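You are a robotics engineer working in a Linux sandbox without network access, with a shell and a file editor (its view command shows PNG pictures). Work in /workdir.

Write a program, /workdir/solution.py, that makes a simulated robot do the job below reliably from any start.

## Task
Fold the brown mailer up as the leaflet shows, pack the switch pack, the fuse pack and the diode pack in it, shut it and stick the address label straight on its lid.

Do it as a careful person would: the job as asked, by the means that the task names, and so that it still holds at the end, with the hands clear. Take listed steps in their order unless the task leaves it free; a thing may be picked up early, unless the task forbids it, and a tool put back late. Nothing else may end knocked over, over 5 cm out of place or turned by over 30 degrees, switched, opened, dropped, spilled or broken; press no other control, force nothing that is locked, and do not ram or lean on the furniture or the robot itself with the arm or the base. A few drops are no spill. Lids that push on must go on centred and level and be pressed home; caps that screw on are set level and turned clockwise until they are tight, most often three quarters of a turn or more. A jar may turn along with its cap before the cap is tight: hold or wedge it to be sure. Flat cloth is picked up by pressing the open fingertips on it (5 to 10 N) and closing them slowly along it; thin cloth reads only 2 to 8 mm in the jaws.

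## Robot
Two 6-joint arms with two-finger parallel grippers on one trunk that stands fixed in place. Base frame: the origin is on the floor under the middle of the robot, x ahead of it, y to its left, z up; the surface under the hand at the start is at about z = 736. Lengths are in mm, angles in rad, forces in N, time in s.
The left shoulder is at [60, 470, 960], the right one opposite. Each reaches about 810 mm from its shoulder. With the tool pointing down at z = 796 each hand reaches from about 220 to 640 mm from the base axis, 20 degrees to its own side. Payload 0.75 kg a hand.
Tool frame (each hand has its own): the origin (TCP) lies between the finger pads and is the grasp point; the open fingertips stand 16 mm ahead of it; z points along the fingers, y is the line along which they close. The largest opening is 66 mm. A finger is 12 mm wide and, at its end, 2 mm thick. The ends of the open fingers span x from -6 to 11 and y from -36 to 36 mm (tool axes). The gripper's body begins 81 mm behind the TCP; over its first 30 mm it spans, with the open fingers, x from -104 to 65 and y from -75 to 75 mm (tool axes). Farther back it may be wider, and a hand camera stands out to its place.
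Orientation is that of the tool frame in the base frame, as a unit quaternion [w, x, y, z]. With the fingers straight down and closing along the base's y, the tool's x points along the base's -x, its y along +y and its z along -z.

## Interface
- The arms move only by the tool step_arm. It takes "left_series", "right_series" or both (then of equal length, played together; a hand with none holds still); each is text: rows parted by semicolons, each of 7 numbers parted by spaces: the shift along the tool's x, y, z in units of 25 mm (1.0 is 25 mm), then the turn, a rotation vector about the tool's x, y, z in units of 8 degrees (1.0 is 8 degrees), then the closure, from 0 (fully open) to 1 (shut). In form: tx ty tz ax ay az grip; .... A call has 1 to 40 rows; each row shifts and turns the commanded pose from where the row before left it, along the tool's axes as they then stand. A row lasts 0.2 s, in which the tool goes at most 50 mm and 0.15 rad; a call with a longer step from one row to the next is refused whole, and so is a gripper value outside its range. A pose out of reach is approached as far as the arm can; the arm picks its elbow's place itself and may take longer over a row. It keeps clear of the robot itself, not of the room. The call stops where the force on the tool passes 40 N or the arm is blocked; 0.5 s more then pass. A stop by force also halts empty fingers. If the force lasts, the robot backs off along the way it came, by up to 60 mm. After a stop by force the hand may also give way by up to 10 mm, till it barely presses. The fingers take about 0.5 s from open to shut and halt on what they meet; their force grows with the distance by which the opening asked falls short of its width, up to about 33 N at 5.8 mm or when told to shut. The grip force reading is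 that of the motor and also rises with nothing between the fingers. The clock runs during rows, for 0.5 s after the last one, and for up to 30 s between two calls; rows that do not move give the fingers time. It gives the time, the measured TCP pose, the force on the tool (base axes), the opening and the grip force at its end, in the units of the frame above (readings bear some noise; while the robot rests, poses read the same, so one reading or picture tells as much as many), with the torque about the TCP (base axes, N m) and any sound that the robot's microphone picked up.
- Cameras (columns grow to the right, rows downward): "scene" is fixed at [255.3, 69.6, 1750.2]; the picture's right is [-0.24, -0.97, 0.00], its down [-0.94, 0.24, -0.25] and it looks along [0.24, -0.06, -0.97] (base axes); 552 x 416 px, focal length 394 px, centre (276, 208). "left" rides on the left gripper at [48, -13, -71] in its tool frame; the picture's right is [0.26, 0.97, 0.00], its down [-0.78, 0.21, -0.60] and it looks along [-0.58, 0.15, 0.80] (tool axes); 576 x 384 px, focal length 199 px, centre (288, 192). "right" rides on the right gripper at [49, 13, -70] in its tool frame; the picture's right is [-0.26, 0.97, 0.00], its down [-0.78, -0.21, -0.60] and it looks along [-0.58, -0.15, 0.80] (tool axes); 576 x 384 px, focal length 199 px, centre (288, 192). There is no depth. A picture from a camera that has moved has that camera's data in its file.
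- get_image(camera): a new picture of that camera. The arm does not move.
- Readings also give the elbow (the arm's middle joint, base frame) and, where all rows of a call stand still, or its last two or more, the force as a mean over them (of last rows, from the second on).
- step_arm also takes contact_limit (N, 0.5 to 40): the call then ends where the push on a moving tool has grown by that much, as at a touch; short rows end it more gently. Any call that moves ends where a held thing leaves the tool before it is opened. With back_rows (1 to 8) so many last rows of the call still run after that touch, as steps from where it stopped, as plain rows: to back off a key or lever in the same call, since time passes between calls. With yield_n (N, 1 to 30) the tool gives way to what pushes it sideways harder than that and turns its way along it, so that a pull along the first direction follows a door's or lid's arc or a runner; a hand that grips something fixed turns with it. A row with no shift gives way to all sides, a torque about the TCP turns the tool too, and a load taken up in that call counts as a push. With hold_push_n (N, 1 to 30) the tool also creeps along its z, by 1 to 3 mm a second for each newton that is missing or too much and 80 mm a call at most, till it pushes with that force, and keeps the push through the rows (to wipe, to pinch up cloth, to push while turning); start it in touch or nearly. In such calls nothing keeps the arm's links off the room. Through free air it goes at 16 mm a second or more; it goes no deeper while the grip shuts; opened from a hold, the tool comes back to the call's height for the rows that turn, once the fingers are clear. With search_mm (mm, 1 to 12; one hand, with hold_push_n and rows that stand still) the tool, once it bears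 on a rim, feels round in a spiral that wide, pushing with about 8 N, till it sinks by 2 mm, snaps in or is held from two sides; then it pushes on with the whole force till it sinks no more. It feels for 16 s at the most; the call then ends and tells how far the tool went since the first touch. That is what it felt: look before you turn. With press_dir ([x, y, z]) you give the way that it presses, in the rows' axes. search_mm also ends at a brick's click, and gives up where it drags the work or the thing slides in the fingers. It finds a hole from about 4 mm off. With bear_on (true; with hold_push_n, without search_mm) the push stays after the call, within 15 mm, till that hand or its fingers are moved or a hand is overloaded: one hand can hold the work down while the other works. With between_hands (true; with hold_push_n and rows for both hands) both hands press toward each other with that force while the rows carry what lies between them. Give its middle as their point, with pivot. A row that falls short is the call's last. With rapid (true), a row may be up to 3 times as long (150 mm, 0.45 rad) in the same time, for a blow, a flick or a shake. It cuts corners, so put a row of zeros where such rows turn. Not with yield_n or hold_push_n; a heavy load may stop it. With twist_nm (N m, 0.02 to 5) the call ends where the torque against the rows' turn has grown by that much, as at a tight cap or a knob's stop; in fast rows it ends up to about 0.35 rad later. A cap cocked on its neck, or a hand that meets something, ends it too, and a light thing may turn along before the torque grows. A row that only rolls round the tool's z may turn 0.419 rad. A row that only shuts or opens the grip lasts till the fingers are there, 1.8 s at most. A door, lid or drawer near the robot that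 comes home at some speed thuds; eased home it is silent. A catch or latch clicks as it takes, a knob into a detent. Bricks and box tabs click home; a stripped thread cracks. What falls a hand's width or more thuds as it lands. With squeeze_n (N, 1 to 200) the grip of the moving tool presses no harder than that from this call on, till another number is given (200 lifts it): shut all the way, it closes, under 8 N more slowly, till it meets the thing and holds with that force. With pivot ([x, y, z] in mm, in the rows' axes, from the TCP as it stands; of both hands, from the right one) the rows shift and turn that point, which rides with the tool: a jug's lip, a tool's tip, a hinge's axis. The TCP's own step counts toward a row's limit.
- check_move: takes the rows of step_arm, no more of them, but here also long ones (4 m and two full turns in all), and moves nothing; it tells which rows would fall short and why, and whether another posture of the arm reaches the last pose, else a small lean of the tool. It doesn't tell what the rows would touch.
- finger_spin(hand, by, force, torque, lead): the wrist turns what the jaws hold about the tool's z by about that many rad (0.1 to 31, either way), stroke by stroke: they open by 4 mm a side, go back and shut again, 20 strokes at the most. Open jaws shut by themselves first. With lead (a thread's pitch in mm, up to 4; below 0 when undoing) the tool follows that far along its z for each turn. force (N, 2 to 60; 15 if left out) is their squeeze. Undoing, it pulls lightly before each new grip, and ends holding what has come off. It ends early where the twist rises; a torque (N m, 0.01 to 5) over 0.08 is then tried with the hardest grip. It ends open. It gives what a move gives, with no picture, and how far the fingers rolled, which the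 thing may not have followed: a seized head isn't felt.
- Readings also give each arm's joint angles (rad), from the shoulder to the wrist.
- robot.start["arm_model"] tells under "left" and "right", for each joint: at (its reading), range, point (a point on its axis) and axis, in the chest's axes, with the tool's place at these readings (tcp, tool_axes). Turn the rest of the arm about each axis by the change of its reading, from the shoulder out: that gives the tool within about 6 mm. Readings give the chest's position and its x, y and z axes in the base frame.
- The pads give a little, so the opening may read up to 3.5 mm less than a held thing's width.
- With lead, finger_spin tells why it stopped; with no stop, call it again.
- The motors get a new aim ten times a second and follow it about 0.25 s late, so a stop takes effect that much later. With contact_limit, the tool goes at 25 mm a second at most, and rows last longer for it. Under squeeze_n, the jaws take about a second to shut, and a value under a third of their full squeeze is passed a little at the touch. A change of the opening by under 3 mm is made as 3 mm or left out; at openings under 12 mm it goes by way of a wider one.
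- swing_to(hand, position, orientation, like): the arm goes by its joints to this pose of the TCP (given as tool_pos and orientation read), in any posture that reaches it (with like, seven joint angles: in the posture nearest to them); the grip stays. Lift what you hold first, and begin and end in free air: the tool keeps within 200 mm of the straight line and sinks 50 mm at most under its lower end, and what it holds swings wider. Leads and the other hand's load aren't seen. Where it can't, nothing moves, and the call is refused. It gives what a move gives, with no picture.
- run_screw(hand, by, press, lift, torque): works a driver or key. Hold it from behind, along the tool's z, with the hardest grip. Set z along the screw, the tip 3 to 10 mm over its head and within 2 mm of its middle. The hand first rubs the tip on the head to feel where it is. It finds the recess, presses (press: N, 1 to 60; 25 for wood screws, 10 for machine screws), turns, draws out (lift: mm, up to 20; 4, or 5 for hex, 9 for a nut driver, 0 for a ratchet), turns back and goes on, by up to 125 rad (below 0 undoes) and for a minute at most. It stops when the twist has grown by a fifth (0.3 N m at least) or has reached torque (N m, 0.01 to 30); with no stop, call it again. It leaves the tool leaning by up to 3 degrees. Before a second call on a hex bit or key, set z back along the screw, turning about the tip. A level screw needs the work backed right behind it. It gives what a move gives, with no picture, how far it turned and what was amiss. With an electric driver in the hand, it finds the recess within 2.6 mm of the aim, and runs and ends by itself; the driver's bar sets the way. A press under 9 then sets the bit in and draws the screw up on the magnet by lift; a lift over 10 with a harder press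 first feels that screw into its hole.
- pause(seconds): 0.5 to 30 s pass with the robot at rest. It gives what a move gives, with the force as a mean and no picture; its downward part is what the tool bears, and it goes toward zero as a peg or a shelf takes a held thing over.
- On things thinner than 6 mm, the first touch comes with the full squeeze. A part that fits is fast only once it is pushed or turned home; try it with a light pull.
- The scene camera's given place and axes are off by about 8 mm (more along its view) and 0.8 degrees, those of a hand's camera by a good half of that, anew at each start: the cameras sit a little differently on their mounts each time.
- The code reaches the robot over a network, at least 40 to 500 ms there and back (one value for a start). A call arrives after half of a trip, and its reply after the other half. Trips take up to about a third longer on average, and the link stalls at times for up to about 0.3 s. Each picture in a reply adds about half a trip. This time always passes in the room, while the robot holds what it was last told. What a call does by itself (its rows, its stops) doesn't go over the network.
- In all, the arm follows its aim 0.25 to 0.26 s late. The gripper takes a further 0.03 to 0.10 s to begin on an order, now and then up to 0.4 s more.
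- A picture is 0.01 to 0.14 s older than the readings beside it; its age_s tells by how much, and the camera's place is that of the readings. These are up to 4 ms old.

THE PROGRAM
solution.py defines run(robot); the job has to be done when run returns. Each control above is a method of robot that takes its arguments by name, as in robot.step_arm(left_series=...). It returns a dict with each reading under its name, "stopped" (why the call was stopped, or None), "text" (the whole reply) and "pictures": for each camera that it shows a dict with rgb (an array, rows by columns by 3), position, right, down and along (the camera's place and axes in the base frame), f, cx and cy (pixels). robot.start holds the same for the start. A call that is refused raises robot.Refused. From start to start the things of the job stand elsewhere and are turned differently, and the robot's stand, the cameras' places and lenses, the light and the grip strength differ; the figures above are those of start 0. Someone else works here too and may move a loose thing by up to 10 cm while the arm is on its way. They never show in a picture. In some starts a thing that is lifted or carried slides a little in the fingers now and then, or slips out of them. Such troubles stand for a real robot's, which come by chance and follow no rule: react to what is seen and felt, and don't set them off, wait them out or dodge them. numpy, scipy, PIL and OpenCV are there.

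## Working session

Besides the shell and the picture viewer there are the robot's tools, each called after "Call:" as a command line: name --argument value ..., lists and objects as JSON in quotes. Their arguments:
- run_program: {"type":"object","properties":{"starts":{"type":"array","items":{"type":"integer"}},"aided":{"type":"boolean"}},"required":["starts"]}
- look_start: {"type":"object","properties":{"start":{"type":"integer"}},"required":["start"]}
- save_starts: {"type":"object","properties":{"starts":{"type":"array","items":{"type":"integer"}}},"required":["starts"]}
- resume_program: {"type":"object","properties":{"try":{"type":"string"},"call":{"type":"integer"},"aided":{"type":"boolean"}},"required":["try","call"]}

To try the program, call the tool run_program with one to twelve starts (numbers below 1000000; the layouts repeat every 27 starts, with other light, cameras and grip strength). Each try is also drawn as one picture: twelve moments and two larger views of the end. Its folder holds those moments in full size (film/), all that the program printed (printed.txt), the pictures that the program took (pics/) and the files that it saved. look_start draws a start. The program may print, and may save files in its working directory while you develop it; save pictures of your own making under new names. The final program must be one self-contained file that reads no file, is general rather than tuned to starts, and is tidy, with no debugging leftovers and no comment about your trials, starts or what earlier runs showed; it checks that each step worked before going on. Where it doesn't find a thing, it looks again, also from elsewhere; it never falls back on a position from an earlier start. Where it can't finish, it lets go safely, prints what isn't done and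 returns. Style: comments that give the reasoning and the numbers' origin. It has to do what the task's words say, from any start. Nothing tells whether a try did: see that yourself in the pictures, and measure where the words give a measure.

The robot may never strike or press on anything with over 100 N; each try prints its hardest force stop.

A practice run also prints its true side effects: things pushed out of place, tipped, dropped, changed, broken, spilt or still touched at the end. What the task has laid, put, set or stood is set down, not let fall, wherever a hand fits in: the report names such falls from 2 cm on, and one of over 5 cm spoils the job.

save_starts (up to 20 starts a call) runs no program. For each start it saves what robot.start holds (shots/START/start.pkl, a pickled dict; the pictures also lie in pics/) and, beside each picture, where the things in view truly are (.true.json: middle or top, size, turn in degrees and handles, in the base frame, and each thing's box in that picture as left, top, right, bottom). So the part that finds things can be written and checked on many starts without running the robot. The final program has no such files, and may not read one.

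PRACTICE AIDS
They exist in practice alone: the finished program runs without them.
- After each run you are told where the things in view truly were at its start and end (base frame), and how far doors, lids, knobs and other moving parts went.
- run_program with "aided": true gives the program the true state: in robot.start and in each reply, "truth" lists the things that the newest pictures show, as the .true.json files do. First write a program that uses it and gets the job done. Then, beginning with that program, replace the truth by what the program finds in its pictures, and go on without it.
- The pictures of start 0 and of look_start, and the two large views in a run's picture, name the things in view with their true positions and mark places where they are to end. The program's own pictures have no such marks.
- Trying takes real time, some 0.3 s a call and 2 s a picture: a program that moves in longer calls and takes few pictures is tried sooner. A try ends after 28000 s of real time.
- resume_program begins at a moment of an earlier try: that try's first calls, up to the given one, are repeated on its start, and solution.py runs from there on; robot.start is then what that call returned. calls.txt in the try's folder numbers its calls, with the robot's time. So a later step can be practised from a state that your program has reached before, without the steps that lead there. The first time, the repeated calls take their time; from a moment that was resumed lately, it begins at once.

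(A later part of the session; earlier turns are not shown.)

```bash
cd /workdir && wc -l src/*.py && ./k.sh 131 | head -150
```

```text
    24 src/00_head.py
    99 src/10_geometry.py
   181 src/20_mailer.py
    98 src/30_kinematics.py
   247 src/35_arms.py
   180 src/40_vision.py
   117 src/45_shape.py
   195 src/50_room.py
   351 src/55_strokes.py
   221 src/58_planning.py
   226 src/60_bench.py
   189 src/65_handling.py
   141 src/70_folding.py
   142 src/75_packing.py
   200 src/80_fetching.py
   143 src/90_job.py
  2754 total
== 131_start51
276 set R side up @281 > Ro40 Rt75
333 745s STOP row 23 (left hand): the held thing left
== 131_start52
541 L front ear t @555 > LFe94
589 1067s STOP row 8 (right hand): the force on the to
572 roll L side in @577 > Lo25 Lt57
   ! a move was cut short 
652 fuse pack t pick669l @672
   ! the fuse pack is not in sight.
== 131_start53
room
   ! the fuse pack is not in the hand.
== 131_start56
291 R front ear @295 > RFe84
328 790s STOP row 6 (left hand): the force on the too
313 set R side up @318 > F72 Rt85 tip14
   ! a move was cut short 
366 press R side home @369 ERR384[Ri-12] > 
   ! it has not worked.
418 roll R side in @423 ERR429[B+14] ERR442[RFe+11 Ro-9] > B80 Ro50 Rt21 Ri71
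   ! it has not worked.
449 roll R side in @453 ERR473[RFe+13] > 
   ! it has not worked.
480 roll R side in @484 ERR503[RFe+15] > 
   ! it has not worked.
== 131_start61
448 switch pack
   ! the switch pack is not where it was.
731 label pick737r
   ! the label is not in the hand.
749 label
   ! the label is out of reach.
756 label
   ! the label is out of reach.
763 1515s count:2750 < work:2736 < main:2931 < run:2883 GiveUp('6 tries to stick the label on have failed')
== 131_start62
130 back wall t D @171 ERR180[ d15/1] right hand out of reach, approached as f182 > 
   ! a move was cut short 
386 roll R side in t t @411 ERR418[B+15] > B86 Ro51 Ri63
   ! it has not worked.
437 roll R side in @441 > 
   ! it has not worked.
467 roll R side in @471 > 
   ! it has not worked.
498 roll R side in @502 > 
   ! it has not worked.
526 roll R side in @530 > 
   ! it has not worked.
== 131_start69
== 131_start71
== 131_start76
== 131_start77
room
   ! the diode pack is not where it was.
== 131_start81
676 shut lid t @691 > lid50
   ! it has not worked.
722 crease tuck flap > 
   ! there is no place on the table where the arms can do this.
730 shut lid @734 > 
   ! it has not worked.
759 shut lid @763 > 
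   ! it has not worked.
787 shut lid @792 > 
   ! it has not worked.
816 shut lid @820 > 
   ! it has not worked.
== 131_start85
562 shut lid @566 > lid49 tuck54 Lt95 Li85
   ! it has not worked.
593 shut lid @597 > 
   ! it has not worked.
623 shut lid @627 > 
   ! it has not worked.
653 shut lid @657 > 
   ! it has not worked.
682 shut lid @686 > 
   ! it has not worked.
712 shut lid @716 > 
   ! it has not worked.
```

```bash
cd /workdir && cat src/70_folding.py
```

```text
# ---------------------------------------------------------------------------
# The folds
# ---------------------------------------------------------------------------

def on_card(xs, ys):
    return [(sign * x, y, CARD) for sign in BOTH for x in xs for y in ys]


def out_of_line(across, limit):
    """A push that is far to one side of the hold spins the blank or twists it up."""
    return lambda a, b: np.where(abs((a - b) @ across) < 1.4 * limit, ((a - b) @ across / limit) ** 4, np.inf)


def tip_up(shape):
    """With the back wall held down, all that lies before it is one long lever.
    Once that crease is broken, the blank is a seesaw."""
    if shape.angles['back wall'] > shape.angles['bottom'] + 15:
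        return Task([rocking(shape, 'lid', spots_on('lid', (40, 80), (-30, 0, 30), CARD), {'bottom': shape.angles['back wall']}, 0)])
    first, last = ({'bottom': angle, 'back wall': angle, 'front wall': 8} for angle in (32, 92))
    return Task([raising(shape, 'front wall', (-68, -48, -25, 25, 48, 68), first, 1.8, 9, [last]),
                 pressing(shape, on_card((15, 45, 70), (74, 90)) + on_card((95, 112), [74]), [last], -23 * Z - 4 * Y, (22, 32, 43, 56))], out_of_line(X, 45))


# A crease springs back by nearly half, so a wall is folded until its ears meet the sides, and held there.
WALL_CREASE = 138


def fold_front_wall(shape):
    """Take the front wall while the blank is tipped up, set the bottom down and bend the wall against the table."""
    goals = {'bottom': 0, 'front wall': max(shape.slope('front wall'), 55)}, {'front wall': WALL_CREASE}, {'front wall': 88}
    return Task([pinching(shape, 'front wall', spots_on('front wall', 42, (-55, -28, 28, 55), MID), goals, 12, carried_by('back wall'))])


def lay_down(shape):
    return Task([rocking(shape, 'bottom', on_card((60, 110, 140), (0, -30)), {'bottom': 0}, 0)])


def fold_back_wall(shape):
    """The finger starts high on the lid and slides toward its hinge, so as not to break that one."""
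    ways = all_ways(spots_on('lid', (85, 110, 135), (-58, -25, 25, 58)), np.arange(30, 151, 15), (15, 22, 30, 42),
                    UPPER_ROLLS, follows=(20, 36, 52, 68))
    ways = ways._replace(cost=(ways.spot[:, 1] - ways.spot[:, 1].min()) / 25)
    stroke = sweeping(shape, 'lid', ways, 'back wall', WALL_CREASE + 5, 20, 85, ['front wall'], slide_to=35, force=3)
    holder = pressing(shape, on_card([140], (-25, 0, 25)), [{'back wall': a} for a in (120, 145)], 3 * Y - 20 * Z, (32, 43, 54))
    return Task([stroke, holder], out_of_line(X, 90))


def holding_front(shape, side, places=(-28, -45, -62), slope=91, toward=0.0):
    """A pinch on the front wall, at one of these distances from its middle toward the side that is worked on."""
    spots = [(SIDES[side] * x, -94, MID) for x in places]
    return pinching(shape, 'front wall', spots, push=toward * SIDES[side] * X - 12 * Z, upright={'front wall': slope})


EAR_CREASE = 146


def fold_back_ear(shape, side):
    """The wing stands over this ear, so the hand comes from the side and soon ducks in front of the wing.
    It pushes low down, where it hardly bends the wall."""
    name, sx = f'{side} back ear', SIDES[side]
    ways = all_ways([(118 * sx, 69, 0)], 90 - sx * np.array([60, 70, 80, 90]), (35, 40, 45, 50, 56), ALL_ROUND, follows=(15, 25, 35, 45))
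    return Task([sweeping(shape, name, ways, name, EAR_CREASE, 10, 82, [name], haste=2.7, variants=[{'back wall': 92}]),
                 holding_front(shape, side)])


def fold_front_ear(shape, side):
    """This ear is open from above, so the flank of the fingers can push its top edge round."""
    name = f'{side} front ear'
    ways = all_ways([(114 * SIDES[side], -104.5, 0)], ALL_ROUND[::2], (66, 78), ALL_ROUND[::2])
    return Task([sweeping(shape.bent({'front wall': 91}), name, ways, name, EAR_CREASE, 6, 84, [name, f'{side} back ear'], heel=16),
                 holding_front(shape, side)])


def side_angles(side, *angles):
    return dict(zip(side_panels(side), angles))


def crease_top(shape, side):
    """Of the two creases at a side's top, the outer one has to be the softer, or the tab stays above its slot.
    It is broken while the front ear still sticks out and keeps the outer wall flat."""
    _, top, inner = side_panels(side)
    return Task([scooping(shape, inner, SIDES[side] * np.array([20, 30]), top, 122, 50),
                 holding_front(shape, side, (20, 35, -20), 85, 2)], lift=TIPPING)


def holding_back(shape, side):
    """A pinch on the far wing, which keeps the back wall upright."""
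    wing = f'{opposite(side)} wing'
    return pinching(shape, wing, spots_on(wing, 30, SIDES[side] * np.array([4, 14]), MID), push=-5 * Z,
                    upright={'back wall': 87, 'lid': shape.angles['lid'] + 2})


ROLL = (((0, 133, 0), 37, 9, 60), ((22, 117, 0), 36, 13, 46), ((45, 96, 0), 35, 15, 42), ((70, 76, 0), 38, 15, 46),
        ((90, 74, 0), 44, 15, 50), ((90, 82, 0), 62, 17, 50), ((90, 92, 14), 78, 22, 50), ((90, 92, 38), 90, 31, 45),
        ((90, 92, 58), 90, 43, 34), ((90, 85, 80), 90, 48, 23), ((90, 90, 90), 88, 48, 10))


def roll_side(shape, side):
    """The ears fit under a side's top only while the walls are upright, and the back wall sinks under the lid's weight.
    So the first side is only set up at first, and rolled in when the other hand is free to hold that wall."""
    flat, first = shape.angles[f'{side} outer wall'] < 22, not shape.locked(opposite(side))
    stages = ROLL[1:] if not flat else ROLL[:5] + ROLL[3:1:-1] if first else ROLL
    holder = holding_back(shape, side) if first and not flat else holding_front(shape, side, (-20, -35, -50), 86, 2)
    return Task([rolling(holder.keys[2].shape, side_panels(side), range(-28, 29, 4), stages), holder], lift=TIPPING * flat)


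def press_side(shape, side):
    """Ears on walls that lean outward prop a side's top up, so that its tabs stay short of home."""
    return Task([bearing_down(shape, f'{side} inner wall', 22)])


def fold_wing(shape, side):
    """A wing goes into the box only if it stands square, and for that it has to be doubled right over."""
    name = f'{side} wing'
    ways = astride(name, spots_on(name, 40, [SIDES[side] * -12]), SIDES[side] * np.arange(0, 51, 10), [40], finger=1)
    # Until the finger pushes along the lid, that gives way, and the box tips a little; 20 degrees stand for both.
    goals = {name: shape.angles[name] + 14, 'lid': 20}, {name: 100, 'lid': 14}, {name: 160, 'lid': shape.angles['lid']}
    return Task([doubling(shape, name, ways, goals, 3.0), holding_front(shape, side, (20, -28, -55), 89)])


def crease_tuck(shape):
    """The tuck flap is only started, so that it keeps its spring and holds the lid shut."""
    return Task([pinching(shape, 'tuck', spots_on('tuck', 36, (-30, 0, 30), MID), ({'tuck': 100}, {'tuck': 55}), 2)])


def shut_lid(shape):
    """Bent square, the tuck flap would come down on the front wall; it clears that from 107 degrees on."""
    lid, tuck = shape.angles['lid'], shape.angles['tuck']
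    stages = [(lid, angle) for angle in np.linspace(tuck, 120, 5)] + [(angle, 120) for angle in np.linspace(lid, 64, 6)[1:]]
    # The other hand holds the box down by a side's top.  It comes from outside, and its tip
    # must not overhang the inner wall, along which a wing comes down at 74 from the middle.
    tops = [(sx * 81.5, y, 66.5) for sx in BOTH for y in (-36, -15, 10)]
    holder = pressing(shape, tops, [{'lid': a} for a in (30, 60, 80, 90)], -14 * Z, (32, 43, 54))
    spots, axes = holder.ways.spot, holder.ways.axes
    overhang = 79 - abs(spots[:, 0]) + np.ptp(TIP_X) * abs(axes[:, 0, 0])
    holder.ways.cost[:] += 0.3 * np.maximum(overhang, 0) ** 2
    return Task([shutting(shape, stages), holder.keeping((axes[:, 0, 2] * spots[:, 0] < -35) & (overhang < 3.5))])


def press_lid(shape):
    return Task([rocking(shape, 'lid', spots_on('lid', 85, (-30, 0, 30)), {'lid': 91, 'tuck': 89}, 20)])
```

```bash
cd /workdir && cat src/55_strokes.py
```

```text
# ---------------------------------------------------------------------------
# Strokes: what a hand does, told in the mailer's frame
# ---------------------------------------------------------------------------
# A stroke can be made in many ways, with the hand leaning this way or that.
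# All of them are worked out together, so that the arms can take their pick.

DOWN = turn(Y, 180)
BOTH = (1, -1)
ALL_ROUND = np.arange(0, 360, 15)
UPPER_ROLLS = (90, 135, 180, 225, 270)
TIPPING = 28.0  # lifting the front wall by that much leaves room for a fingertip under the sides

# axes: the tool's orientation.  spot: where it touches, on the flat blank.  finger: the
# one that touches (+-1, along the tool's y).  follow: the share of a panel's turn that the tool makes too.
Ways = namedtuple('Ways', 'axes spot finger follow cost')
# A pose on a stroke, for each way.  shape is how the mailer is bent by then;
# the hand has to be clear of all its panels but those named in touching.
Key = namedtuple('Key', 'tool gap shape touching speed push wait', defaults=((), 60.0, NO_PUSH, 0.0))


def leaning(azimuth, elevation, roll):
    """The orientation that has the wrist in this direction from the tip.  At roll 180
    the big camera is uppermost; at 90 the finger +1 is, at 270 the finger -1."""
    return turn(Z, azimuth) @ turn(Y, 90 - np.asarray(elevation)) @ DOWN @ turn(Z, -np.asarray(roll))


def all_ways(spots, azimuths, elevations, rolls, fingers=(1,), follows=(0,)):
    spot, azimuth, elevation, roll, finger, follow = map(np.array, zip(*itertools.product(
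        spots, azimuths, elevations, rolls, fingers, follows)))
    return Ways(leaning(azimuth, elevation, roll), spot.astype(float), finger, follow, np.zeros(len(spot)))


def some(ways, index):
    return Ways(*(values[index] for values in ways))


def fingertip(finger, gap):
    return TIP + np.multiply.outer(finger, Y) * gap / 2


def touching(axes, finger, gap, point, toward):
    """The tool pose in which the fingertip's corner that leads in this direction is at the point."""
    lead = np.clip(8 * rotate(inverse(axes), toward), -1, 1)
    return placed(axes, fingertip(finger, gap) + lead * (np.ptp(TIP_X) / 2, 0 if gap else 1.5, 0), point)


def backed_off(key, back=30.0, up=12.0):
    return key._replace(tool=shift(up * Z) @ key.tool @ shift(-back * Z), speed=100.0, push=NO_PUSH, wait=0.0)


class Stroke:
    """The ways in which keys_for(shape, ways) leaves the hand clear of table and mailer.
    The first two keys are free of the card; the third touches it or takes hold.
    Each of the variants gives other angles that some hinges may take meanwhile.
    toll(arm, ways, stations) gives further costs, by station and way."""

    def __init__(self, shape, ways, keys_for, variants=(), picking=False, toll=None):
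        self.keys_for, self.picking, self.toll = keys_for, picking, toll
        keys = keys_for(shape, ways)
        room, alive = np.full((2, len(ways.cost)), np.inf), np.arange(len(ways.cost))
        varied = [key._replace(shape=key.shape.bent(angles)) for key in keys[2:] for angles in variants]
        for key in keys[len(keys) // 2:] + keys[:len(keys) // 2] + varied:
            hand = hand_balls(key.gap)
            balls = moved_balls(key.tool[alive], hand)
            gaps = np.minimum(key.shape.distance(balls[..., :3], [n for n in NAMES if n not in key.touching]) - hand[:, 3],
                              1.5 * (balls[..., 2] - hand[:, 3]))
            # The farther from the tips, the less sure is a ball's place relative to the card.
            # The first key is reached at speed and before a close look.
            shares = (gaps - 10) / 6 if key is keys[0] else (gaps + 1) / (np.minimum(0.17 * (TIP_Z - hand[:, 2]), 20) + 1)
            room[:, alive] = np.minimum(room[:, alive], [part.min(1) for part in np.split(shares, [20], 1)])
            alive = alive[room[:, alive].min(0) > 0.3]
        # A finger that brushes the card does less harm than the hand's body.
        self.ways = some(ways._replace(cost=ways.cost + [2, 5] @ np.maximum([[1.0], [1.25]] - room, 0) ** 2), alive)
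        self.keys = [key._replace(tool=key.tool[alive]) for key in keys]

    def keeping(self, index):
        """A copy with only these ways."""
        kept = copy.copy(self)
        kept.ways, kept.keys = some(self.ways, index), [key._replace(tool=key.tool[index]) for key in self.keys]
        return kept

    def thinned(self, count):
        """A copy with no more than that many ways, cheap ones by preference."""
        return self.keeping(np.argsort(self.ways.cost + np.random.default_rng(0).uniform(0, 3, len(self.ways.cost)))[:count])

    def single(self, index, shape):
        """The keys of one way, for the mailer's shape as it is known now."""
        return [key._replace(tool=key.tool[0]) for key in self.keys_for(shape, some(self.ways, [index]))]


def pressing(shape, spots, variants=(), push=-18 * Z, elevations=(43, 54, 68)):
    """The shut fingertips come down on one of these spots (in the mailer's frame)."""
    def keys_for(shape, ways):
        on = Key(touching(ways.axes, 1, 0, ways.spot, -Z), 0, shape, speed=12, push=push, wait=0.2)
        return [backed_off(on, 20, 25), backed_off(on, 0, 6), on]

    return Stroke(shape, all_ways(spots, ALL_ROUND[::2], elevations, UPPER_ROLLS), keys_for, variants)


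def bearing_down(shape, name, force):
    """The shut fingers lie across the hinge at the top of this panel and press it down."""
    def keys_for(shape, ways):
        tool = touching(ways.axes, 1, 0, apply(shape.frame[name], ways.spot) + (MID + 10 * FINGER_TAPER) * Z, -Z) @ shift(10 * Z)
        on = Key(tool, 0, shape, speed=12, push=-force * Z, wait=1.0)
        return [backed_off(on, 20, 25), backed_off(on, 0, 7), on._replace(push=on.push / 2), on, backed_off(on, 0, 7), backed_off(on, 20, 25)]

    azimuths = heading(PANELS[name].outward) + np.arange(-45, 46, 15)
    return Stroke(shape, all_ways(spots_on(name, 0, (-15, 0, 15), MID), azimuths, (14, 22, 30), UPPER_ROLLS), keys_for)


def rocking(shape, name, spots, goal, force):
    """The shut fingertips press a panel down, at one of these spots of the blank, until the goal is reached."""
    def keys_for(shape, ways):
        arc = [Key(touching(ways.axes, 1, 0, apply(bent.frame[name], ways.spot), -Z), 0, bent, speed=40)
               for bent in on_the_way(shape, [goal])]
        home = arc[-1]._replace(push=-force * Z, wait=1.5)
        return [backed_off(arc[0], 30, 25), backed_off(arc[0], 0, 10), *arc, home, backed_off(home, 0, 8), backed_off(home, 30, 25)]

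    return Stroke(shape, all_ways(spots, ALL_ROUND[::2], (43, 54, 68, 80), UPPER_ROLLS), keys_for)


def flap_length(name):
    panel = PANELS[name]
    return ((panel.outline - panel.hinge[:2]) @ panel.outward[:2]).max()


def spots_on(name, out, along, z=0.0):
    """Points of the blank that far out from a panel's hinge and along it; z = 0 is the underside."""
    panel = PANELS[name]
    return [panel.hinge * LEVEL + o * panel.outward + a * hinge_axis(name) + z * Z
            for o in np.atleast_1d(out) for a in along]


def astride(name, spots, skews, pitches=(0,), finger=-1):
    """Ways in which the hand points at a flat panel's hinge from outside, with a finger toward each face.
    The upper (1) or the lower (-1) finger does the work.  follow is how far the hand is pitched up about the hinge."""
    outward = PANELS[name].outward
    ways = all_ways(spots, heading(outward) + np.array(skews), [0], (90, 270), follows=pitches)
    return ways._replace(finger=finger * np.sign(ways.axes[:, 2, 1]), cost=3 + 3 * ways.axes[:, :3, 2] @ outward)


def on_the_way(shape, goals, step=18.0):
    """The shapes from this one through each of the goals, no more than a step apart in the sum of their angles."""
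    shapes = [shape]
    for goal in goals:
        start = shapes[-1]
        count = int(sum(abs(angle - start.angles[n]) for n, angle in goal.items()) / step) + 1
        shapes += [start.bent({n: start.angles[n] + (angle - start.angles[n]) * k / count for n, angle in goal.items()})
                   for k in range(1, count + 1)]
    return shapes


def raising(shape, name, along, goal, lift, shove, then=()):
    """Raise a flap that lies flat to the goal, at one of these places along its cut edge, which takes the force lift.
    If further goals are given, the finger lets go, slips under the flap and carries it on to them.

    No finger gets under card on a table.  But a steep finger that stands on the table and presses its pad
    against the cut edge carries it up by friction.  The blank yields to that push, and the arm falls back
    by some mm now and then; so the finger goes on shoving the blank toward the other hand while it rises."""
    outward, axis = PANELS[name].outward, hinge_axis(name)

    def keys_for(shape, ways):
        def key(bent, out, up=0.0, pitch=ways.follow, overlap=0.0, push=NO_PUSH, **more):
            frame = np.eye(4) if bent is shape else bent.frame[name]
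            point = apply(frame, ways.spot - overlap * outward) + out * outward + up * Z
            return Key(touching(turn(axis, pitch) @ ways.axes, ways.finger, OPEN, point, -Z), OPEN, bent, (name,),
                       push=rotate(frame, push), **more)

        press, shapes = -shove * outward, on_the_way(shape, [goal], 13)[1:]
        near = key(shape, 5, 6)
        keys = [backed_off(near, 20, 15), near, key(shape, 3.5, push=-4 * Z, speed=12, wait=0.2),
                key(shape, 0, push=press / 4 - 3 * Z, speed=8), key(shape, -2, push=press - 2 * Z, speed=4, wait=0.4)]
        keys += [key(bent, -2 - 8 * k / len(shapes), push=press + lift * Z, speed=25) for k, bent in enumerate(shapes, 1)]
        keys.append(key(shapes[-1], 10, 5))
        if then:
            keys += [key(shape, 12, 8, 48), *(key(shape, out, 2, 48, speed=25) for out in (12, -20))]
            keys += [key(bent, -6, 0, 48, 16, speed=100) for bent in on_the_way(shape, then, 36)[1:]]
            keys += [keys[-3], keys[-5]]
        return keys + [backed_off(keys[-1], 25, 10)]

    ways = astride(name, spots_on(name, flap_length(name), along, 0.6), (-24, -12, 0, 12, 24), (66, 74, 82))
    return Stroke(shape, ways._replace(cost=6 * ways.cost + (ways.follow < 70)), keys_for)


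def under_edge(shape, name, ways, axes, face, gap=OPEN):
    """The tool pose in which a finger bears on a flap's underside with its tip at the way's spot; or, while
    the finger's face (given as a direction toward the tip) leans over the flap, with that face on the flap's edge."""
    panel, frame = PANELS[name], shape.frame[name]
    overlap = flap_length(name) - (ways.spot - panel.hinge) @ panel.outward
    face = rotate(inverse(frame), face)
    lean = np.maximum(np.arctan2(-face[:, 2], -face @ panel.outward), 0)[:, None]
    point = ways.spot + overlap[:, None] * ((1 - np.cos(lean)) * panel.outward - np.sin(lean) * Z)
    return touching(axes, ways.finger, gap, apply(frame, point), frame[:3, 2])


def tipped(shape):
    """How the mailer hangs when its front wall is lifted by TIPPING."""
    angle = np.degrees(np.arcsin(TIPPING / flap_length('bottom')))
    return shape.bent({'bottom': angle, 'front wall': 90 - angle})


def scooping(shape, name, along, hinge, goal, rest):
    """A finger slips under a flap while the mailer is tipped, and bends the hinge to the goal and back to rest."""
    outward, axis = PANELS[name].outward, hinge_axis(name)

    def keys_for(shape, ways):
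        def key(angle, **more):
            bent, pitch = shape.bent({hinge: angle}), turn(axis, 36 + ways.follow * angle)
            return Key(under_edge(bent, name, ways, pitch @ ways.axes, rotate(pitch, -outward)), OPEN, bent, (name, hinge), **more)

        under = Key(touching(key(0).tool, ways.finger, OPEN, ways.spot + 10 * outward + 6 * Z, -Z), OPEN, tipped(shape), (name,), 40)
        near = under._replace(tool=shift(20 * outward) @ under.tool)
        arc = [key(angle) for angle in (*np.linspace(20, goal, 6), (goal + rest) / 2, rest)]
        return [backed_off(near, 20, 15), near, under, *arc, backed_off(arc[-1])]

    spots = spots_on(name, flap_length(name) - 20, along)
    return Stroke(shape, astride(name, spots, range(-36, 37, 12), (0, 0.12, 0.25)), keys_for)


def rolling(shape, names, along, stages):
    """Take the corner of a flap that is bent to an L between the fingers.  The lower finger slips under its
    foot while the mailer is tipped and sets that upright; then the hand swings over the top and shuts.
    Last it tilts inward, which shears the inner wall down and its tab into the slot.
    A stage gives the hinges' angles, the hand's pitch, how far the finger reaches past the corner, and the opening."""
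    foot = names[0]
    outward, axis = PANELS[foot].outward, hinge_axis(foot)
    sandwich = [*names, *(n for n in NAMES if n.endswith('ear'))]

    def keys_for(shape, ways):
        def key(angles, pitch, depth, gap, **more):
            bent = shape.bent(dict(zip(names, angles)))
            point = apply(bent.frame[foot], ways.spot - depth * (outward + max(-cosd(pitch), 0) * Z))
            return Key(placed(turn(axis, pitch) @ ways.axes, fingertip(ways.finger, gap), point), gap, bent, sandwich, **more)

        arc = [key(*stage, speed=60 if stage[1] < 90 else 14) for stage in stages]
        # The hand comes in level and nearly shut, so that the upper finger meets the flap low down and stays outside it.
        near = key(stages[0][0], 44, 0, 18)
        near = near._replace(tool=shift(60 * outward) @ near.tool, shape=shape)
        if arc[0].shape.angles[foot] == 0:
            # Tipping lifts a flat side most near the front.
            near, arc[0] = (k._replace(tool=shift(7 * Z - (ways.spot + 22) * Y) @ k.tool, shape=tipped(k.shape)) for k in (near, arc[0]))
        angles, _, depth, gap = stages[-1]
        if sum(angles) < 270:
            return [backed_off(near, 15, 10), near, *arc, backed_off(arc[-1], 45, 0)]
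        shut, tilted = (key(angles, pitch, depth, gap, speed=14, wait=1.0)._replace(gap=0.0) for pitch in (87, 100))
        off = arc[-1]._replace(gap=30.0, speed=60)
        return [backed_off(near, 15, 10), near, *arc, shut, *2 * [tilted, tilted._replace(gap=30.0, wait=0.6)], off, backed_off(off, 85, 0)]

    return Stroke(shape, astride(foot, spots_on(foot, flap_length(foot), along), range(-36, 37, 4)), keys_for)


def doubling(shape, name, ways, goals, dwell):
    """Fold a flap over toward its parent, from the side of the fold: one finger pushes it round through these goals,
    the other stays just behind the parent.  follow is how far the hand turns."""
    base = PANELS[name].parent

    def keys_for(shape, ways):
        def key(bent):
            left = goals[-1][name] - bent.angles[name]
            frame = bent.frame[base] @ turn(hinge_axis(name), -np.clip(0.6 * left - 6, 0, ways.follow))
            axes, across = frame @ ways.axes, frame[:, :3, 2]
            height = apply(inverse(bent.frame[base]) @ bent.frame[name], ways.spot[0])[2]
            gap = np.clip(height / (across[0] @ bent.frame[base][:3, 2]), 0, OPEN)
            return Key(under_edge(bent, name, ways, axes, axes[:, :3, 2] - FINGER_TAPER * across, gap), gap, bent, (name, base), 30)

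        arc = [key(bent) for bent in on_the_way(shape, goals, 24)]
        near = backed_off(arc[0], 8, 0)
        # The finger that pushed has to clear the flap's edge, or it drags the flap open again; so the other stays.
        off = arc[-1]._replace(tool=arc[-1].tool @ shift(np.outer(ways.finger, Y) * (OPEN - arc[-1].gap) / 2 - 8 * Z), gap=OPEN)
        return [backed_off(near), near, *arc[:-1], arc[-1]._replace(wait=dwell), off, backed_off(off, 65, 0)._replace(speed=50)]

    return Stroke(shape, ways, keys_for)


def shutting(shape, stages):
    """Take the corner of lid and tuck flap between the fingertips and lead both through these pairs of angles.
    Then the front finger swings clear, and the other presses the lid home."""
    def keys_for(shape, ways):
        def key(lid, tuck, pitch, gap, inset, **more):
            bent = shape.bent({'lid': lid, 'tuck': tuck})
            tool = placed(turn(X, -pitch) @ ways.axes, fingertip(ways.finger, gap), ways.spot - inset * Y)
            return Key(bent.frame['lid'] @ tool, gap, bent, ('lid', 'tuck'), **{'speed': 35, **more})

        # Either tip bears this far from the corner, as long as the hand opens wide enough.
        insets = [min(40, 29 / cosd(tuck / 2)) for _, tuck in stages]
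        arc = [key(lid, tuck, 90 - tuck / 2, 2 * inset * cosd(tuck / 2) + CARD * sind(tuck / 2), inset)
               for (lid, tuck), inset in zip(stages, insets)]
        home = [key(stages[-1][0] + 3, 104, 58, OPEN, 36), key(79, 98, 70, OPEN, 30), key(90, 90, 80, OPEN, 26)]
        near = backed_off(arc[0], 8, 0)
        return [backed_off(near), near, *arc, *home, home[-1]._replace(push=-14 * Z, wait=2.0), backed_off(home[-1], 60)]

    return Stroke(shape, astride('tuck', spots_on('tuck', 0, (-30, 0, 30)), range(-40, 41, 10)), keys_for)


def sweeping(shape, name, ways, hinge, goal, dwell, rest, rubbing, haste=1.0, slide_to=np.inf, force=0.0, heel=0.0, variants=()):
    """The shut fingers push a panel's underside until the hinge is bent to the goal, dwell, and ease off to rest.
    Meanwhile the hand tips about the mailer's x, haste times faster than the panel, and its tips slide on the panel
    until they are slide_to from its hinge.  They bear with their very end, or with their flank as far back as heel."""
    def keys_for(shape, ways):
        now, panel = shape.angles[hinge], PANELS[name]
        slide = np.outer(np.minimum(slide_to - (ways.spot - panel.hinge) @ panel.outward, 0), panel.outward)

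        def key(angle, off=0.0, out=True):
            bent, share = shape.bent({hinge: angle}), (angle - now) / (goal - now)
            frame = bent.frame[name]
            axes = turn(X, ways.follow * min(haste * share, 1)) @ ways.axes
            point = apply(frame, ways.spot + (min(1.5 * share, 1) if out else 1) * slide - (off + FINGER_TAPER * heel) * Z)
            return Key(touching(axes, 1, 0, point, frame[:3, 2]) @ shift(heel * Z), 0, bent, rubbing,
                       push=force * share * (not off) * frame[:3, 2])

        arc = [key(angle) for angle in np.linspace(now, goal, 9)[1:]]
        home = [key(angle, out=False) for angle in np.linspace(goal, rest, 4)[1:-1]] + [key(rest, 6, False)]
        return [backed_off(key(now, 20), 40), key(now, 6), *arc[:-1], arc[-1]._replace(wait=dwell), *home, backed_off(home[-1])]

    return Stroke(shape, ways, keys_for, variants)


def pinching(shape, name, spots, goals=(), dwell=0.0, rubbing=(), push=NO_PUSH, upright=()):
    """Take a flap by its faces, lead it through these goals, dwelling at the last but one, and let go.
    No second hand is needed: the table takes the hinge's moment under the rest of the blank."""
    def keys_for(shape, ways):
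        def key(bent, gap=0.0, **more):
            return Key(bent.frame[name] @ placed(ways.axes, TIP, ways.spot), gap, bent, (name, *rubbing), **more)

        # The hand cannot lie flatter than 38 degrees; a lower flap is scooped up by the closing fingers.
        lack = max(38 - shape.slope(name), 0)
        held = shape.bent({name: shape.angles[name] + lack})
        keys = [key(held, min(32 + 1.6 * lack, OPEN))._replace(shape=shape, touching=()),
                key(held.bent(upright), speed=30, wait=1.0, push=push)]
        for goal in goals:
            if goal is goals[-1]:
                keys[-1] = keys[-1]._replace(wait=keys[-1].wait + dwell)
            keys += map(key, on_the_way(keys[-1].shape, [goal])[1:])
        keys.append(key(keys[-1].shape, 36 if goals else keys[0].gap, wait=0.6))
        return [backed_off(keys[0], 40, 5), *keys, backed_off(keys[-1], 40, 5)]

    return Stroke(shape, astride(name, spots, np.arange(-50, 51, 12.5)), keys_for)


def handles(shape):
    """The pinches by which the mailer can be towed."""
    grips = [(['front wall'], 42, (-55, -28, 28, 55), MID)]
    for side in SIDES:
        if shape.locked(side):
            grips.append((side_panels(side) + ears_of(side), 49, (-25, -12, 12, 25), 4.8))
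        elif shape.slope(f'{side} outer wall') < 10:
            grips.append(([f'{side} inner wall'], 42, (-28, 0, 28), MID))
    # Friction in its hinge leaves the front wall the more upright, the more it was held so.
    upright = {'front wall': 88} if shape.angles['front wall'] > 60 else {}
    return [pinching(shape, name, spots_on(name, *place), rubbing=layers, upright=upright)
            for (name, *layers), *place in grips if shape.slope(name) > 16]
```

```bash
cd /workdir && cat src/90_job.py src/65_handling.py
```

```text
# ---------------------------------------------------------------------------
# The job
# ---------------------------------------------------------------------------

# task(shape) is what the hands do, outcome the angles at which the hinges usually come to rest after it,
# done(shape) the test of success, and action how the step is carried out, unless it is a plain stroke.
Step = namedtuple('Step', 'name task outcome done action', defaults=[None])
TRIES = 6


def past(limits):
    """The test whether any of these hinges is bent by more than its limit."""
    return lambda shape: any(shape.angles[name] > limit for name, limit in limits.items())


def tray_steps(latched):
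    ears = {name: 30 for name in NAMES if name.endswith('ear')}
    yield Step('tip the blank up', tip_up, {'bottom': 38, 'back wall': 38, 'front wall': 8}, lambda shape: shape.slope('front wall') > 22)
    yield Step('fold the front wall', fold_front_wall, {'bottom': 0, 'front wall': 80}, past({'front wall': 65, **ears}))
    yield Step('lay the blank down', lay_down, {'bottom': 0}, lambda shape: shape.angles['bottom'] < 10)
    yield Step('fold the back wall', fold_back_wall, {'back wall': 80, 'lid': 0}, past({'back wall': 68, **ears}))
    for side in SIDES:
        outer, top, inner = side_panels(side)
        back, front = (f'{side} {end} ear' for end in ENDS)
        yield Step(f'fold the {back}', partial(fold_back_ear, side=side), {back: 85}, past({back: 68, outer: 22}))
        yield Step(f'crease the {top}', partial(crease_top, side=side), {outer: 0, top: 51}, lambda shape, name=inner: shape.slope(name) > 35)
        yield Step(f'fold the {front}', partial(fold_front_ear, side=side), {front: 88}, past({front: 68, outer: 22}))
        if side == 'right':
            yield Step(f'set the {side} side up', partial(roll_side, side=side), side_angles(side, 45, 75, 0), past({outer: 22}))
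        rolled = dict.fromkeys(held_by(side), 90)
        yield Step(f'roll the {side} side in', partial(roll_side, side=side), rolled, partial(Mailer.locked, side=side))
        yield Step(f'press the {side} side home', partial(press_side, side=side), rolled, lambda shape, side=side: side in latched)


def lid_steps():
    for side in SIDES:
        wing = f'{side} wing'
        yield Step(f'fold the {wing}', partial(fold_wing, side=side), {wing: 93}, past({wing: 85, 'lid': 60}))
    yield Step('crease the tuck flap', crease_tuck, {'tuck': 45}, past({'tuck': 30}))
    yield Step('shut the lid', shut_lid, {'lid': 90, 'tuck': 90}, past({'lid': 68}))
    yield Step('press the lid home', press_lid, {'lid': 90, 'tuck': 90}, lambda shape: shape.shut)


class Job(Packer):
    def __init__(self, robot):
        super().__init__(robot)
        self.tries = Counter()
        self.attempted = {}  # the outcome of a stroke that was begun and has not been seen to work

    def steps_left(self):
        steps = [Step('make room', None, {}, lambda shape: self.cleared, self.make_room), *tray_steps(self.latched),
                 *(self.carrying(f'pack the {name}', name) for name in PACK_PLACES),
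                 *lid_steps(), self.carrying('stick the label on', 'label')]
        laden = any(arm.load for arm in self.rig.arms)
        return [step for step in steps if not step.done(self.mailer or Mailer()) and (step.action or not laden)]

    def carrying(self, title, name):
        return Step(title, partial(self.errand, name=name), {}, lambda shape: name in self.delivered, partial(self.deliver, name))

    def fold(self, step, following):
        def later(shape):
            for other in following:
                yield other.task(shape)
                shape = shape.bent(other.outcome)

        task = step.task(self.shape)
        for stroke in task.strokes:  # what has failed twice is tried in other ways
            stroke.ways.cost[:] += max(self.tries[step.name] - 2, 0) * self.random.uniform(-1, 1, len(stroke.ways.cost))
        # Neither the tipped blank nor the shut box is easy to move, so the step after these is provided for at once.
        parts = self.engage(task, later(self.shape.bent(step.outcome)), together=step.task in (tip_up, shut_lid))
        clicks, angles, self.attempted = self.rig.clicks, self.mailer.angles, step.outcome
        self.perform(parts, task.lift)
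        self.mailer = self.mailer.bent(angles)  # a wall that was held upright sinks back
        if self.inspect(step.outcome) < 0:
            raise Setback('the mailer does not look as expected')
        for side in SIDES:
            # A tab that is home already makes no click, however often it is pressed.
            home = self.rig.clicks > clicks or self.tries[f'press the {side} side home'] > 1
            if home and f'{side} inner wall' in step.outcome and self.mailer.slope(f'{side} inner wall') > 235:
                self.latched.add(side)
                self.mailer = self.mailer.bent(step.outcome)
        if not step.done(self.mailer):
            raise Setback('it has not worked')
        self.attempted = {}

    def work(self):
        upset = False
        while steps := self.steps_left():
            step = steps[0]
            try:
                if upset:
                    self.recover(self.attempted)
                    self.attempted, upset = {}, False
                    continue
                self.count(step.name)
                if step.action:
                    step.action()
                else:
                    self.fold(step, steps[1:])
            except Setback as trouble:
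                print(f'While trying to {step.name}: {trouble}.')
                if upset:
                    self.count('recover')
                upset = True

    def count(self, name):
        self.tries[name] += 1
        if self.tries[name] > TRIES:
            raise GiveUp(f'{TRIES} tries to {name} have failed')

    def set_up(self):
        """At the start the hands hang high above the table, so they can go straight to their parking places."""
        self.rig.move(*[Path(arm).through(joint_line(arm.q, PARKED[arm.name])) for arm in self.rig.arms])
        while True:
            self.count('calibrate')
            try:
                return self.calibrate()
            except Setback as trouble:
                print(f'While calibrating: {trouble}.')
                if self.room:
                    self.get_clear()

    def finish(self):
        """Put back what is still in a hand, get clear and tell what is left undone."""
        try:
            self.put_back()
            if self.room:
                self.get_clear()
        except (Setback, GiveUp) as trouble:
            print(f'While finishing: {trouble}.')
        left = [step.name for step in self.steps_left()]
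        print('Not done: ' + ', '.join(left) + '.' if left else 'The mailer is packed, shut and labelled.')


def run(robot):
    job = Job(robot)
    try:
        job.set_up()
        job.work()
    except (Setback, GiveUp, robot.Refused) as trouble:
        print(f'Giving up: {trouble}.')
    finally:
        job.finish()
# ---------------------------------------------------------------------------
# Handling the mailer
# ---------------------------------------------------------------------------

# Card grips the table about as hard as it is pressed on it, and a fingertip grips card a little better.
DRAGGING_FORCE = 13.0
NEAR = 14  # sliding is too rough to bring the mailer any nearer to a station


class Handler(Bench):
    def keys(self, part):
        """A part's keys in the room, for the mailer as it is known now."""
        pose = self.mailer.pose if part.anchor is None else part.anchor
        return [key._replace(tool=pose @ key.tool, push=rotate(pose, key.push))
                for key in part.stroke.single(part.way, self.shape)]

    def path(self, part, keys):
        path = Path(part.arm)
        for key in keys:
            path.line(key.tool, key.speed, fingertip(part.stroke.ways.finger[part.way], key.gap), key.gap, key.push)
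            path.wait(key.wait)
        return path

    def approach(self, parts):
        """Bring the hands to their first keys.  Tells whether the mailer is still where it was."""
        firsts = {part.arm: self.keys(part)[0] for part in parts}
        self.deploy({arm: (arm.solve(key.tool), key.gap) for arm, key in firsts.items()})
        before = self.mailer.pose
        self.look(*firsts)
        return Stations.apart(before, self.mailer.pose) < 12

    def engage(self, task, later=(), together=0):
        """Make ready for a task.  Gives the arms' parts."""
        for later in itertools.tee(later):
            parts = self.arrange(task, later, together)
            if self.approach(parts):
                return parts
        raise Setback('the mailer keeps moving')

    def arrange(self, task, later=(), together=0):
        """Slide the mailer, if need be, to where the task and later ones can be done."""
        room, arms = self.room, self.rig.arms
        goal, shunned, room.nudging = None, [], False
        for attempt in range(20):
            here = self.mailer.pose
            cost, parts = cast_task(room, arms, task, here)
            later, soon, tasks = itertools.tee(later, 3)
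            if goal is None and cost < 7 and all(cast_task(room, arms, other, here)[0] < 7
                                                 for other in itertools.islice(soon, together)):
                return parts
            stations = Stations(room, arms, self.mailer, shunned)
            arrived = goal is not None and Stations.apart(here, stations.poses[goal]) < NEAR
            if parts and (arrived or len(shunned) > 1 or attempt > 15):
                return parts
            if goal is None or arrived or stations.effort[goal] == np.inf:
                goal = stations.best_for(itertools.chain([task], tasks), self.random, 0 if parts else NEAR + 4)
            if parts and (goal is None or Stations.apart(here, stations.poses[goal]) < NEAR):
                return parts
            if goal is None and room.nudging:
                raise Setback('there is no place on the table where the arms can do this')
            if goal is None:
                room.nudging = True
            elif not self.slide(stations.track(goal)):
                goal, shunned = None, shunned + [stations.track(goal)[:3][-1]]
        raise Setback('the mailer does not get to where it can be worked on')

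    def reach_in(self, *parts):
        """The first two keys of a stroke are free of the card, so the aim can be corrected there."""
        for k, within in enumerate((4.0, 2.0)):
            self.rig.move(*[self.path(part, [self.keys(part)[k]]).wait() for part in parts])
            self.rig.settle(*[part.arm for part in parts], within=within)

    def take_hold(self, *parts):
        """Go as far as the third key.  The arms are stiff: if a push is to have the force meant,
        it has to be reckoned from the height at which the tip truly came to rest."""
        self.reach_in(*parts)
        self.rig.move(*[self.path(part, [self.keys(part)[2]]) for part in parts])
        pushing = [part.arm for part in parts if part.arm.push.any()]
        for arm in pushing:
            arm.trim[:3] = 0
        self.rig.move(*[Path(arm).by(Z * (apply(arm.tool(), TIP) - apply(arm.tool(arm.q), TIP))) for arm in pushing])

    def lift_off(self, *arms, gap=None):
        """Take the load off where the hands are, open them if a gap is given, and draw them back."""
        self.rig.move(*[Path(arm).through([arm.joints()], push=NO_PUSH).wait(gap=gap).wait(0.6 if gap else 0).by(8 * Z, 40)
                        .line(shift(25 * Z) @ arm.tool() @ shift(-20 * Z)) for arm in arms])

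    def let_go(self, arm):
        """Note that a hand has opened from its load."""
        arm.load, self.rig.squeeze = None, FULL_SQUEEZE

    def slide(self, track):
        """Slide the mailer along the track as far as one hold allows.  Tells whether there was a hold."""
        carry, parts, track = self.hold_for(track)
        if parts and self.approach(parts):
            carry(parts, np.concatenate([[self.mailer.pose], track[1:]]))
            self.look(*[part.arm for part in parts])
        return bool(parts)

    def hold_for(self, track):
        """The hold with which the mailer gets farthest: how it is used, its parts and its stretch of the track."""
        arms, shape = self.rig.arms, self.shape
        holds = [(self.tow, Task([stroke]), [arm], track) for stroke in handles(shape) for arm in arms[::-1]]
        spots, spread, middle = drag_spots(shape)
        if len(spots):
            both = Task([pressing(shape, spots, push=-DRAGGING_FORCE * Z)] * 2, no_nearer_than(spread))
            # One fingertip can shift the mailer but not turn it.
            one = Task([pressing(shape, [middle], push=-DRAGGING_FORCE * Z)])
            straight = np.r_[True, np.cumprod(abs(wrap(yaw_of(track[1:]) - yaw_of(track[1]))) < 5) > 0]
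            holds += [(self.drag, both, arms, track)]
            holds += [(self.drag, one, [arm], pose_of(track[0, :3, :3], track[straight, :3, 3])) for arm in arms]
        holds = [hold for hold in holds if not any(arm.load for arm in hold[2])]
        costs = [[holding_costs(self.room, *part, poses) for part in zip(users, task.strokes)] for _, task, users, poses in holds]
        for limit, least in ((5, min(len(track), 4)), (20, 2)):
            for count, ((carry, task, users, poses), cost) in itertools.product(range(len(track), least - 1, -1), zip(holds, costs)):
                if count <= len(poses) and Stations.apart(poses[0], poses[count - 1]) > 12:
                    cost, parts = pair_up(users, task, [c[count - 1] for c in cost], poses[:count][::-3])
                    if cost < limit:
                        return carry, parts, poses[:count]
        return None, None, track

    def drag(self, parts, track):
        """Drag the blank by the friction of fingertips, looking after every few steps whether it still follows."""
        self.take_hold(*parts)
        holds = {arm: inverse(track[0]) @ arm.tool(arm.q) for arm, *_ in parts}
        poses = Stations.in_steps(track, 10)
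        for first in range(0, len(poses) - 1, 6):
            leg, paths = poses[first:first + 7], [Path(arm) for arm in holds]
            for path, hold in zip(paths, holds.values()):
                for q, ahead in zip(path.arm.solve(leg[1:] @ hold), unit(np.diff(apply(leg @ hold, TIP), axis=0))):
                    path.through([q], push=DRAGGING_FORCE * (0.5 * ahead - Z))
            self.rig.move(*paths)
            self.mailer = self.mailer.at(leg[-1])
            self.look(*holds)
            if max(norm(apply(self.mailer.pose @ hold, TIP) - apply(arm.tool(), TIP)) for arm, hold in holds.items()) > 14:
                break
        self.lift_off(*holds)

    def tow(self, parts, track):
        """Take the mailer along by a flap.  That is lifted a little, so that the arm's sag does not press it on the table."""
        (part,), rig = parts, self.rig
        arm, keys = part.arm, self.keys(part)
        self.reach_in(part)
        tools = Stations.in_steps(track, 14) @ inverse(track[0]) @ keys[2].tool
        rig.move(self.path(part, keys[2:3]).by(4 * Z, 20).through(arm.solve(shift(4 * Z) @ tools)).by(-4 * Z, 20))
        self.mailer = self.mailer.at(track[-1])
        rig.move(self.path(part, self.keys(part)[3:]))

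    def get_clear(self):
        """From wherever a setback has left the hands: let go of the card and park."""
        for attempt in range(4):
            try:
                for arm in self.rig.arms:
                    tip = apply(arm.tool(), TIP)
                    if attempt or self.mailer.distance(tip) < arm.gap / 2 + 25 or tip[2] < self.rig.table_z + 40:
                        # Fingers that lie on the table have no room to open.
                        self.lift_off(arm, gap=None if arm.load or tip[2] < self.rig.table_z + 20 else max(arm.gap, 20))
                return self.park()
            except Setback as trouble:
                print(f'While getting clear: {trouble}.')
        raise GiveUp('the hands cannot get clear')

    def recover(self, outcome):
        """Get clear and look afresh, first from above and then from close by."""
        self.get_clear()
        if self.look() < 0:
            # The box looks much the same from behind, but no mishap turns it that far.
            _, found = search(self.rig.view(), self.mailer, 250, yaw_of(self.mailer.pose) + np.arange(-88, 89, 4))
            self.look(guesses=[self.mailer, found])
        self.inspect(outcome, thorough=True)

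    def perform(self, parts, lift=0):
        """Make the first part's stroke while the other hand, if it has a part, holds the mailer."""
        worker, *holders = parts
        self.take_hold(*holders)
        holds = [self.keys(holder)[2] for holder in holders]
        for hold in holds:
            self.mailer = self.mailer.bent(hold.shape.angles)
            self.look(worker.arm)
        if lift:
            self.rig.move(*[Path(holder.arm).wait(push=NO_PUSH).by(lift * Z, 40) for holder in holders])
        self.take_hold(worker)
        if lift:
            self.rig.move(*[Path(holder.arm).by(-lift * Z, 30).wait(0.4, push=hold.push) for holder, hold in zip(holders, holds)])
        keys = self.keys(worker)
        found = worker.arm.tool(worker.arm.q) @ inverse(keys[2].tool)
        self.rig.move(self.path(worker, [key._replace(tool=found @ key.tool) for key in keys[3:]]))
        for holder in holders:
            self.lift_off(holder.arm, gap=holder.stroke.keys[0].gap)
```

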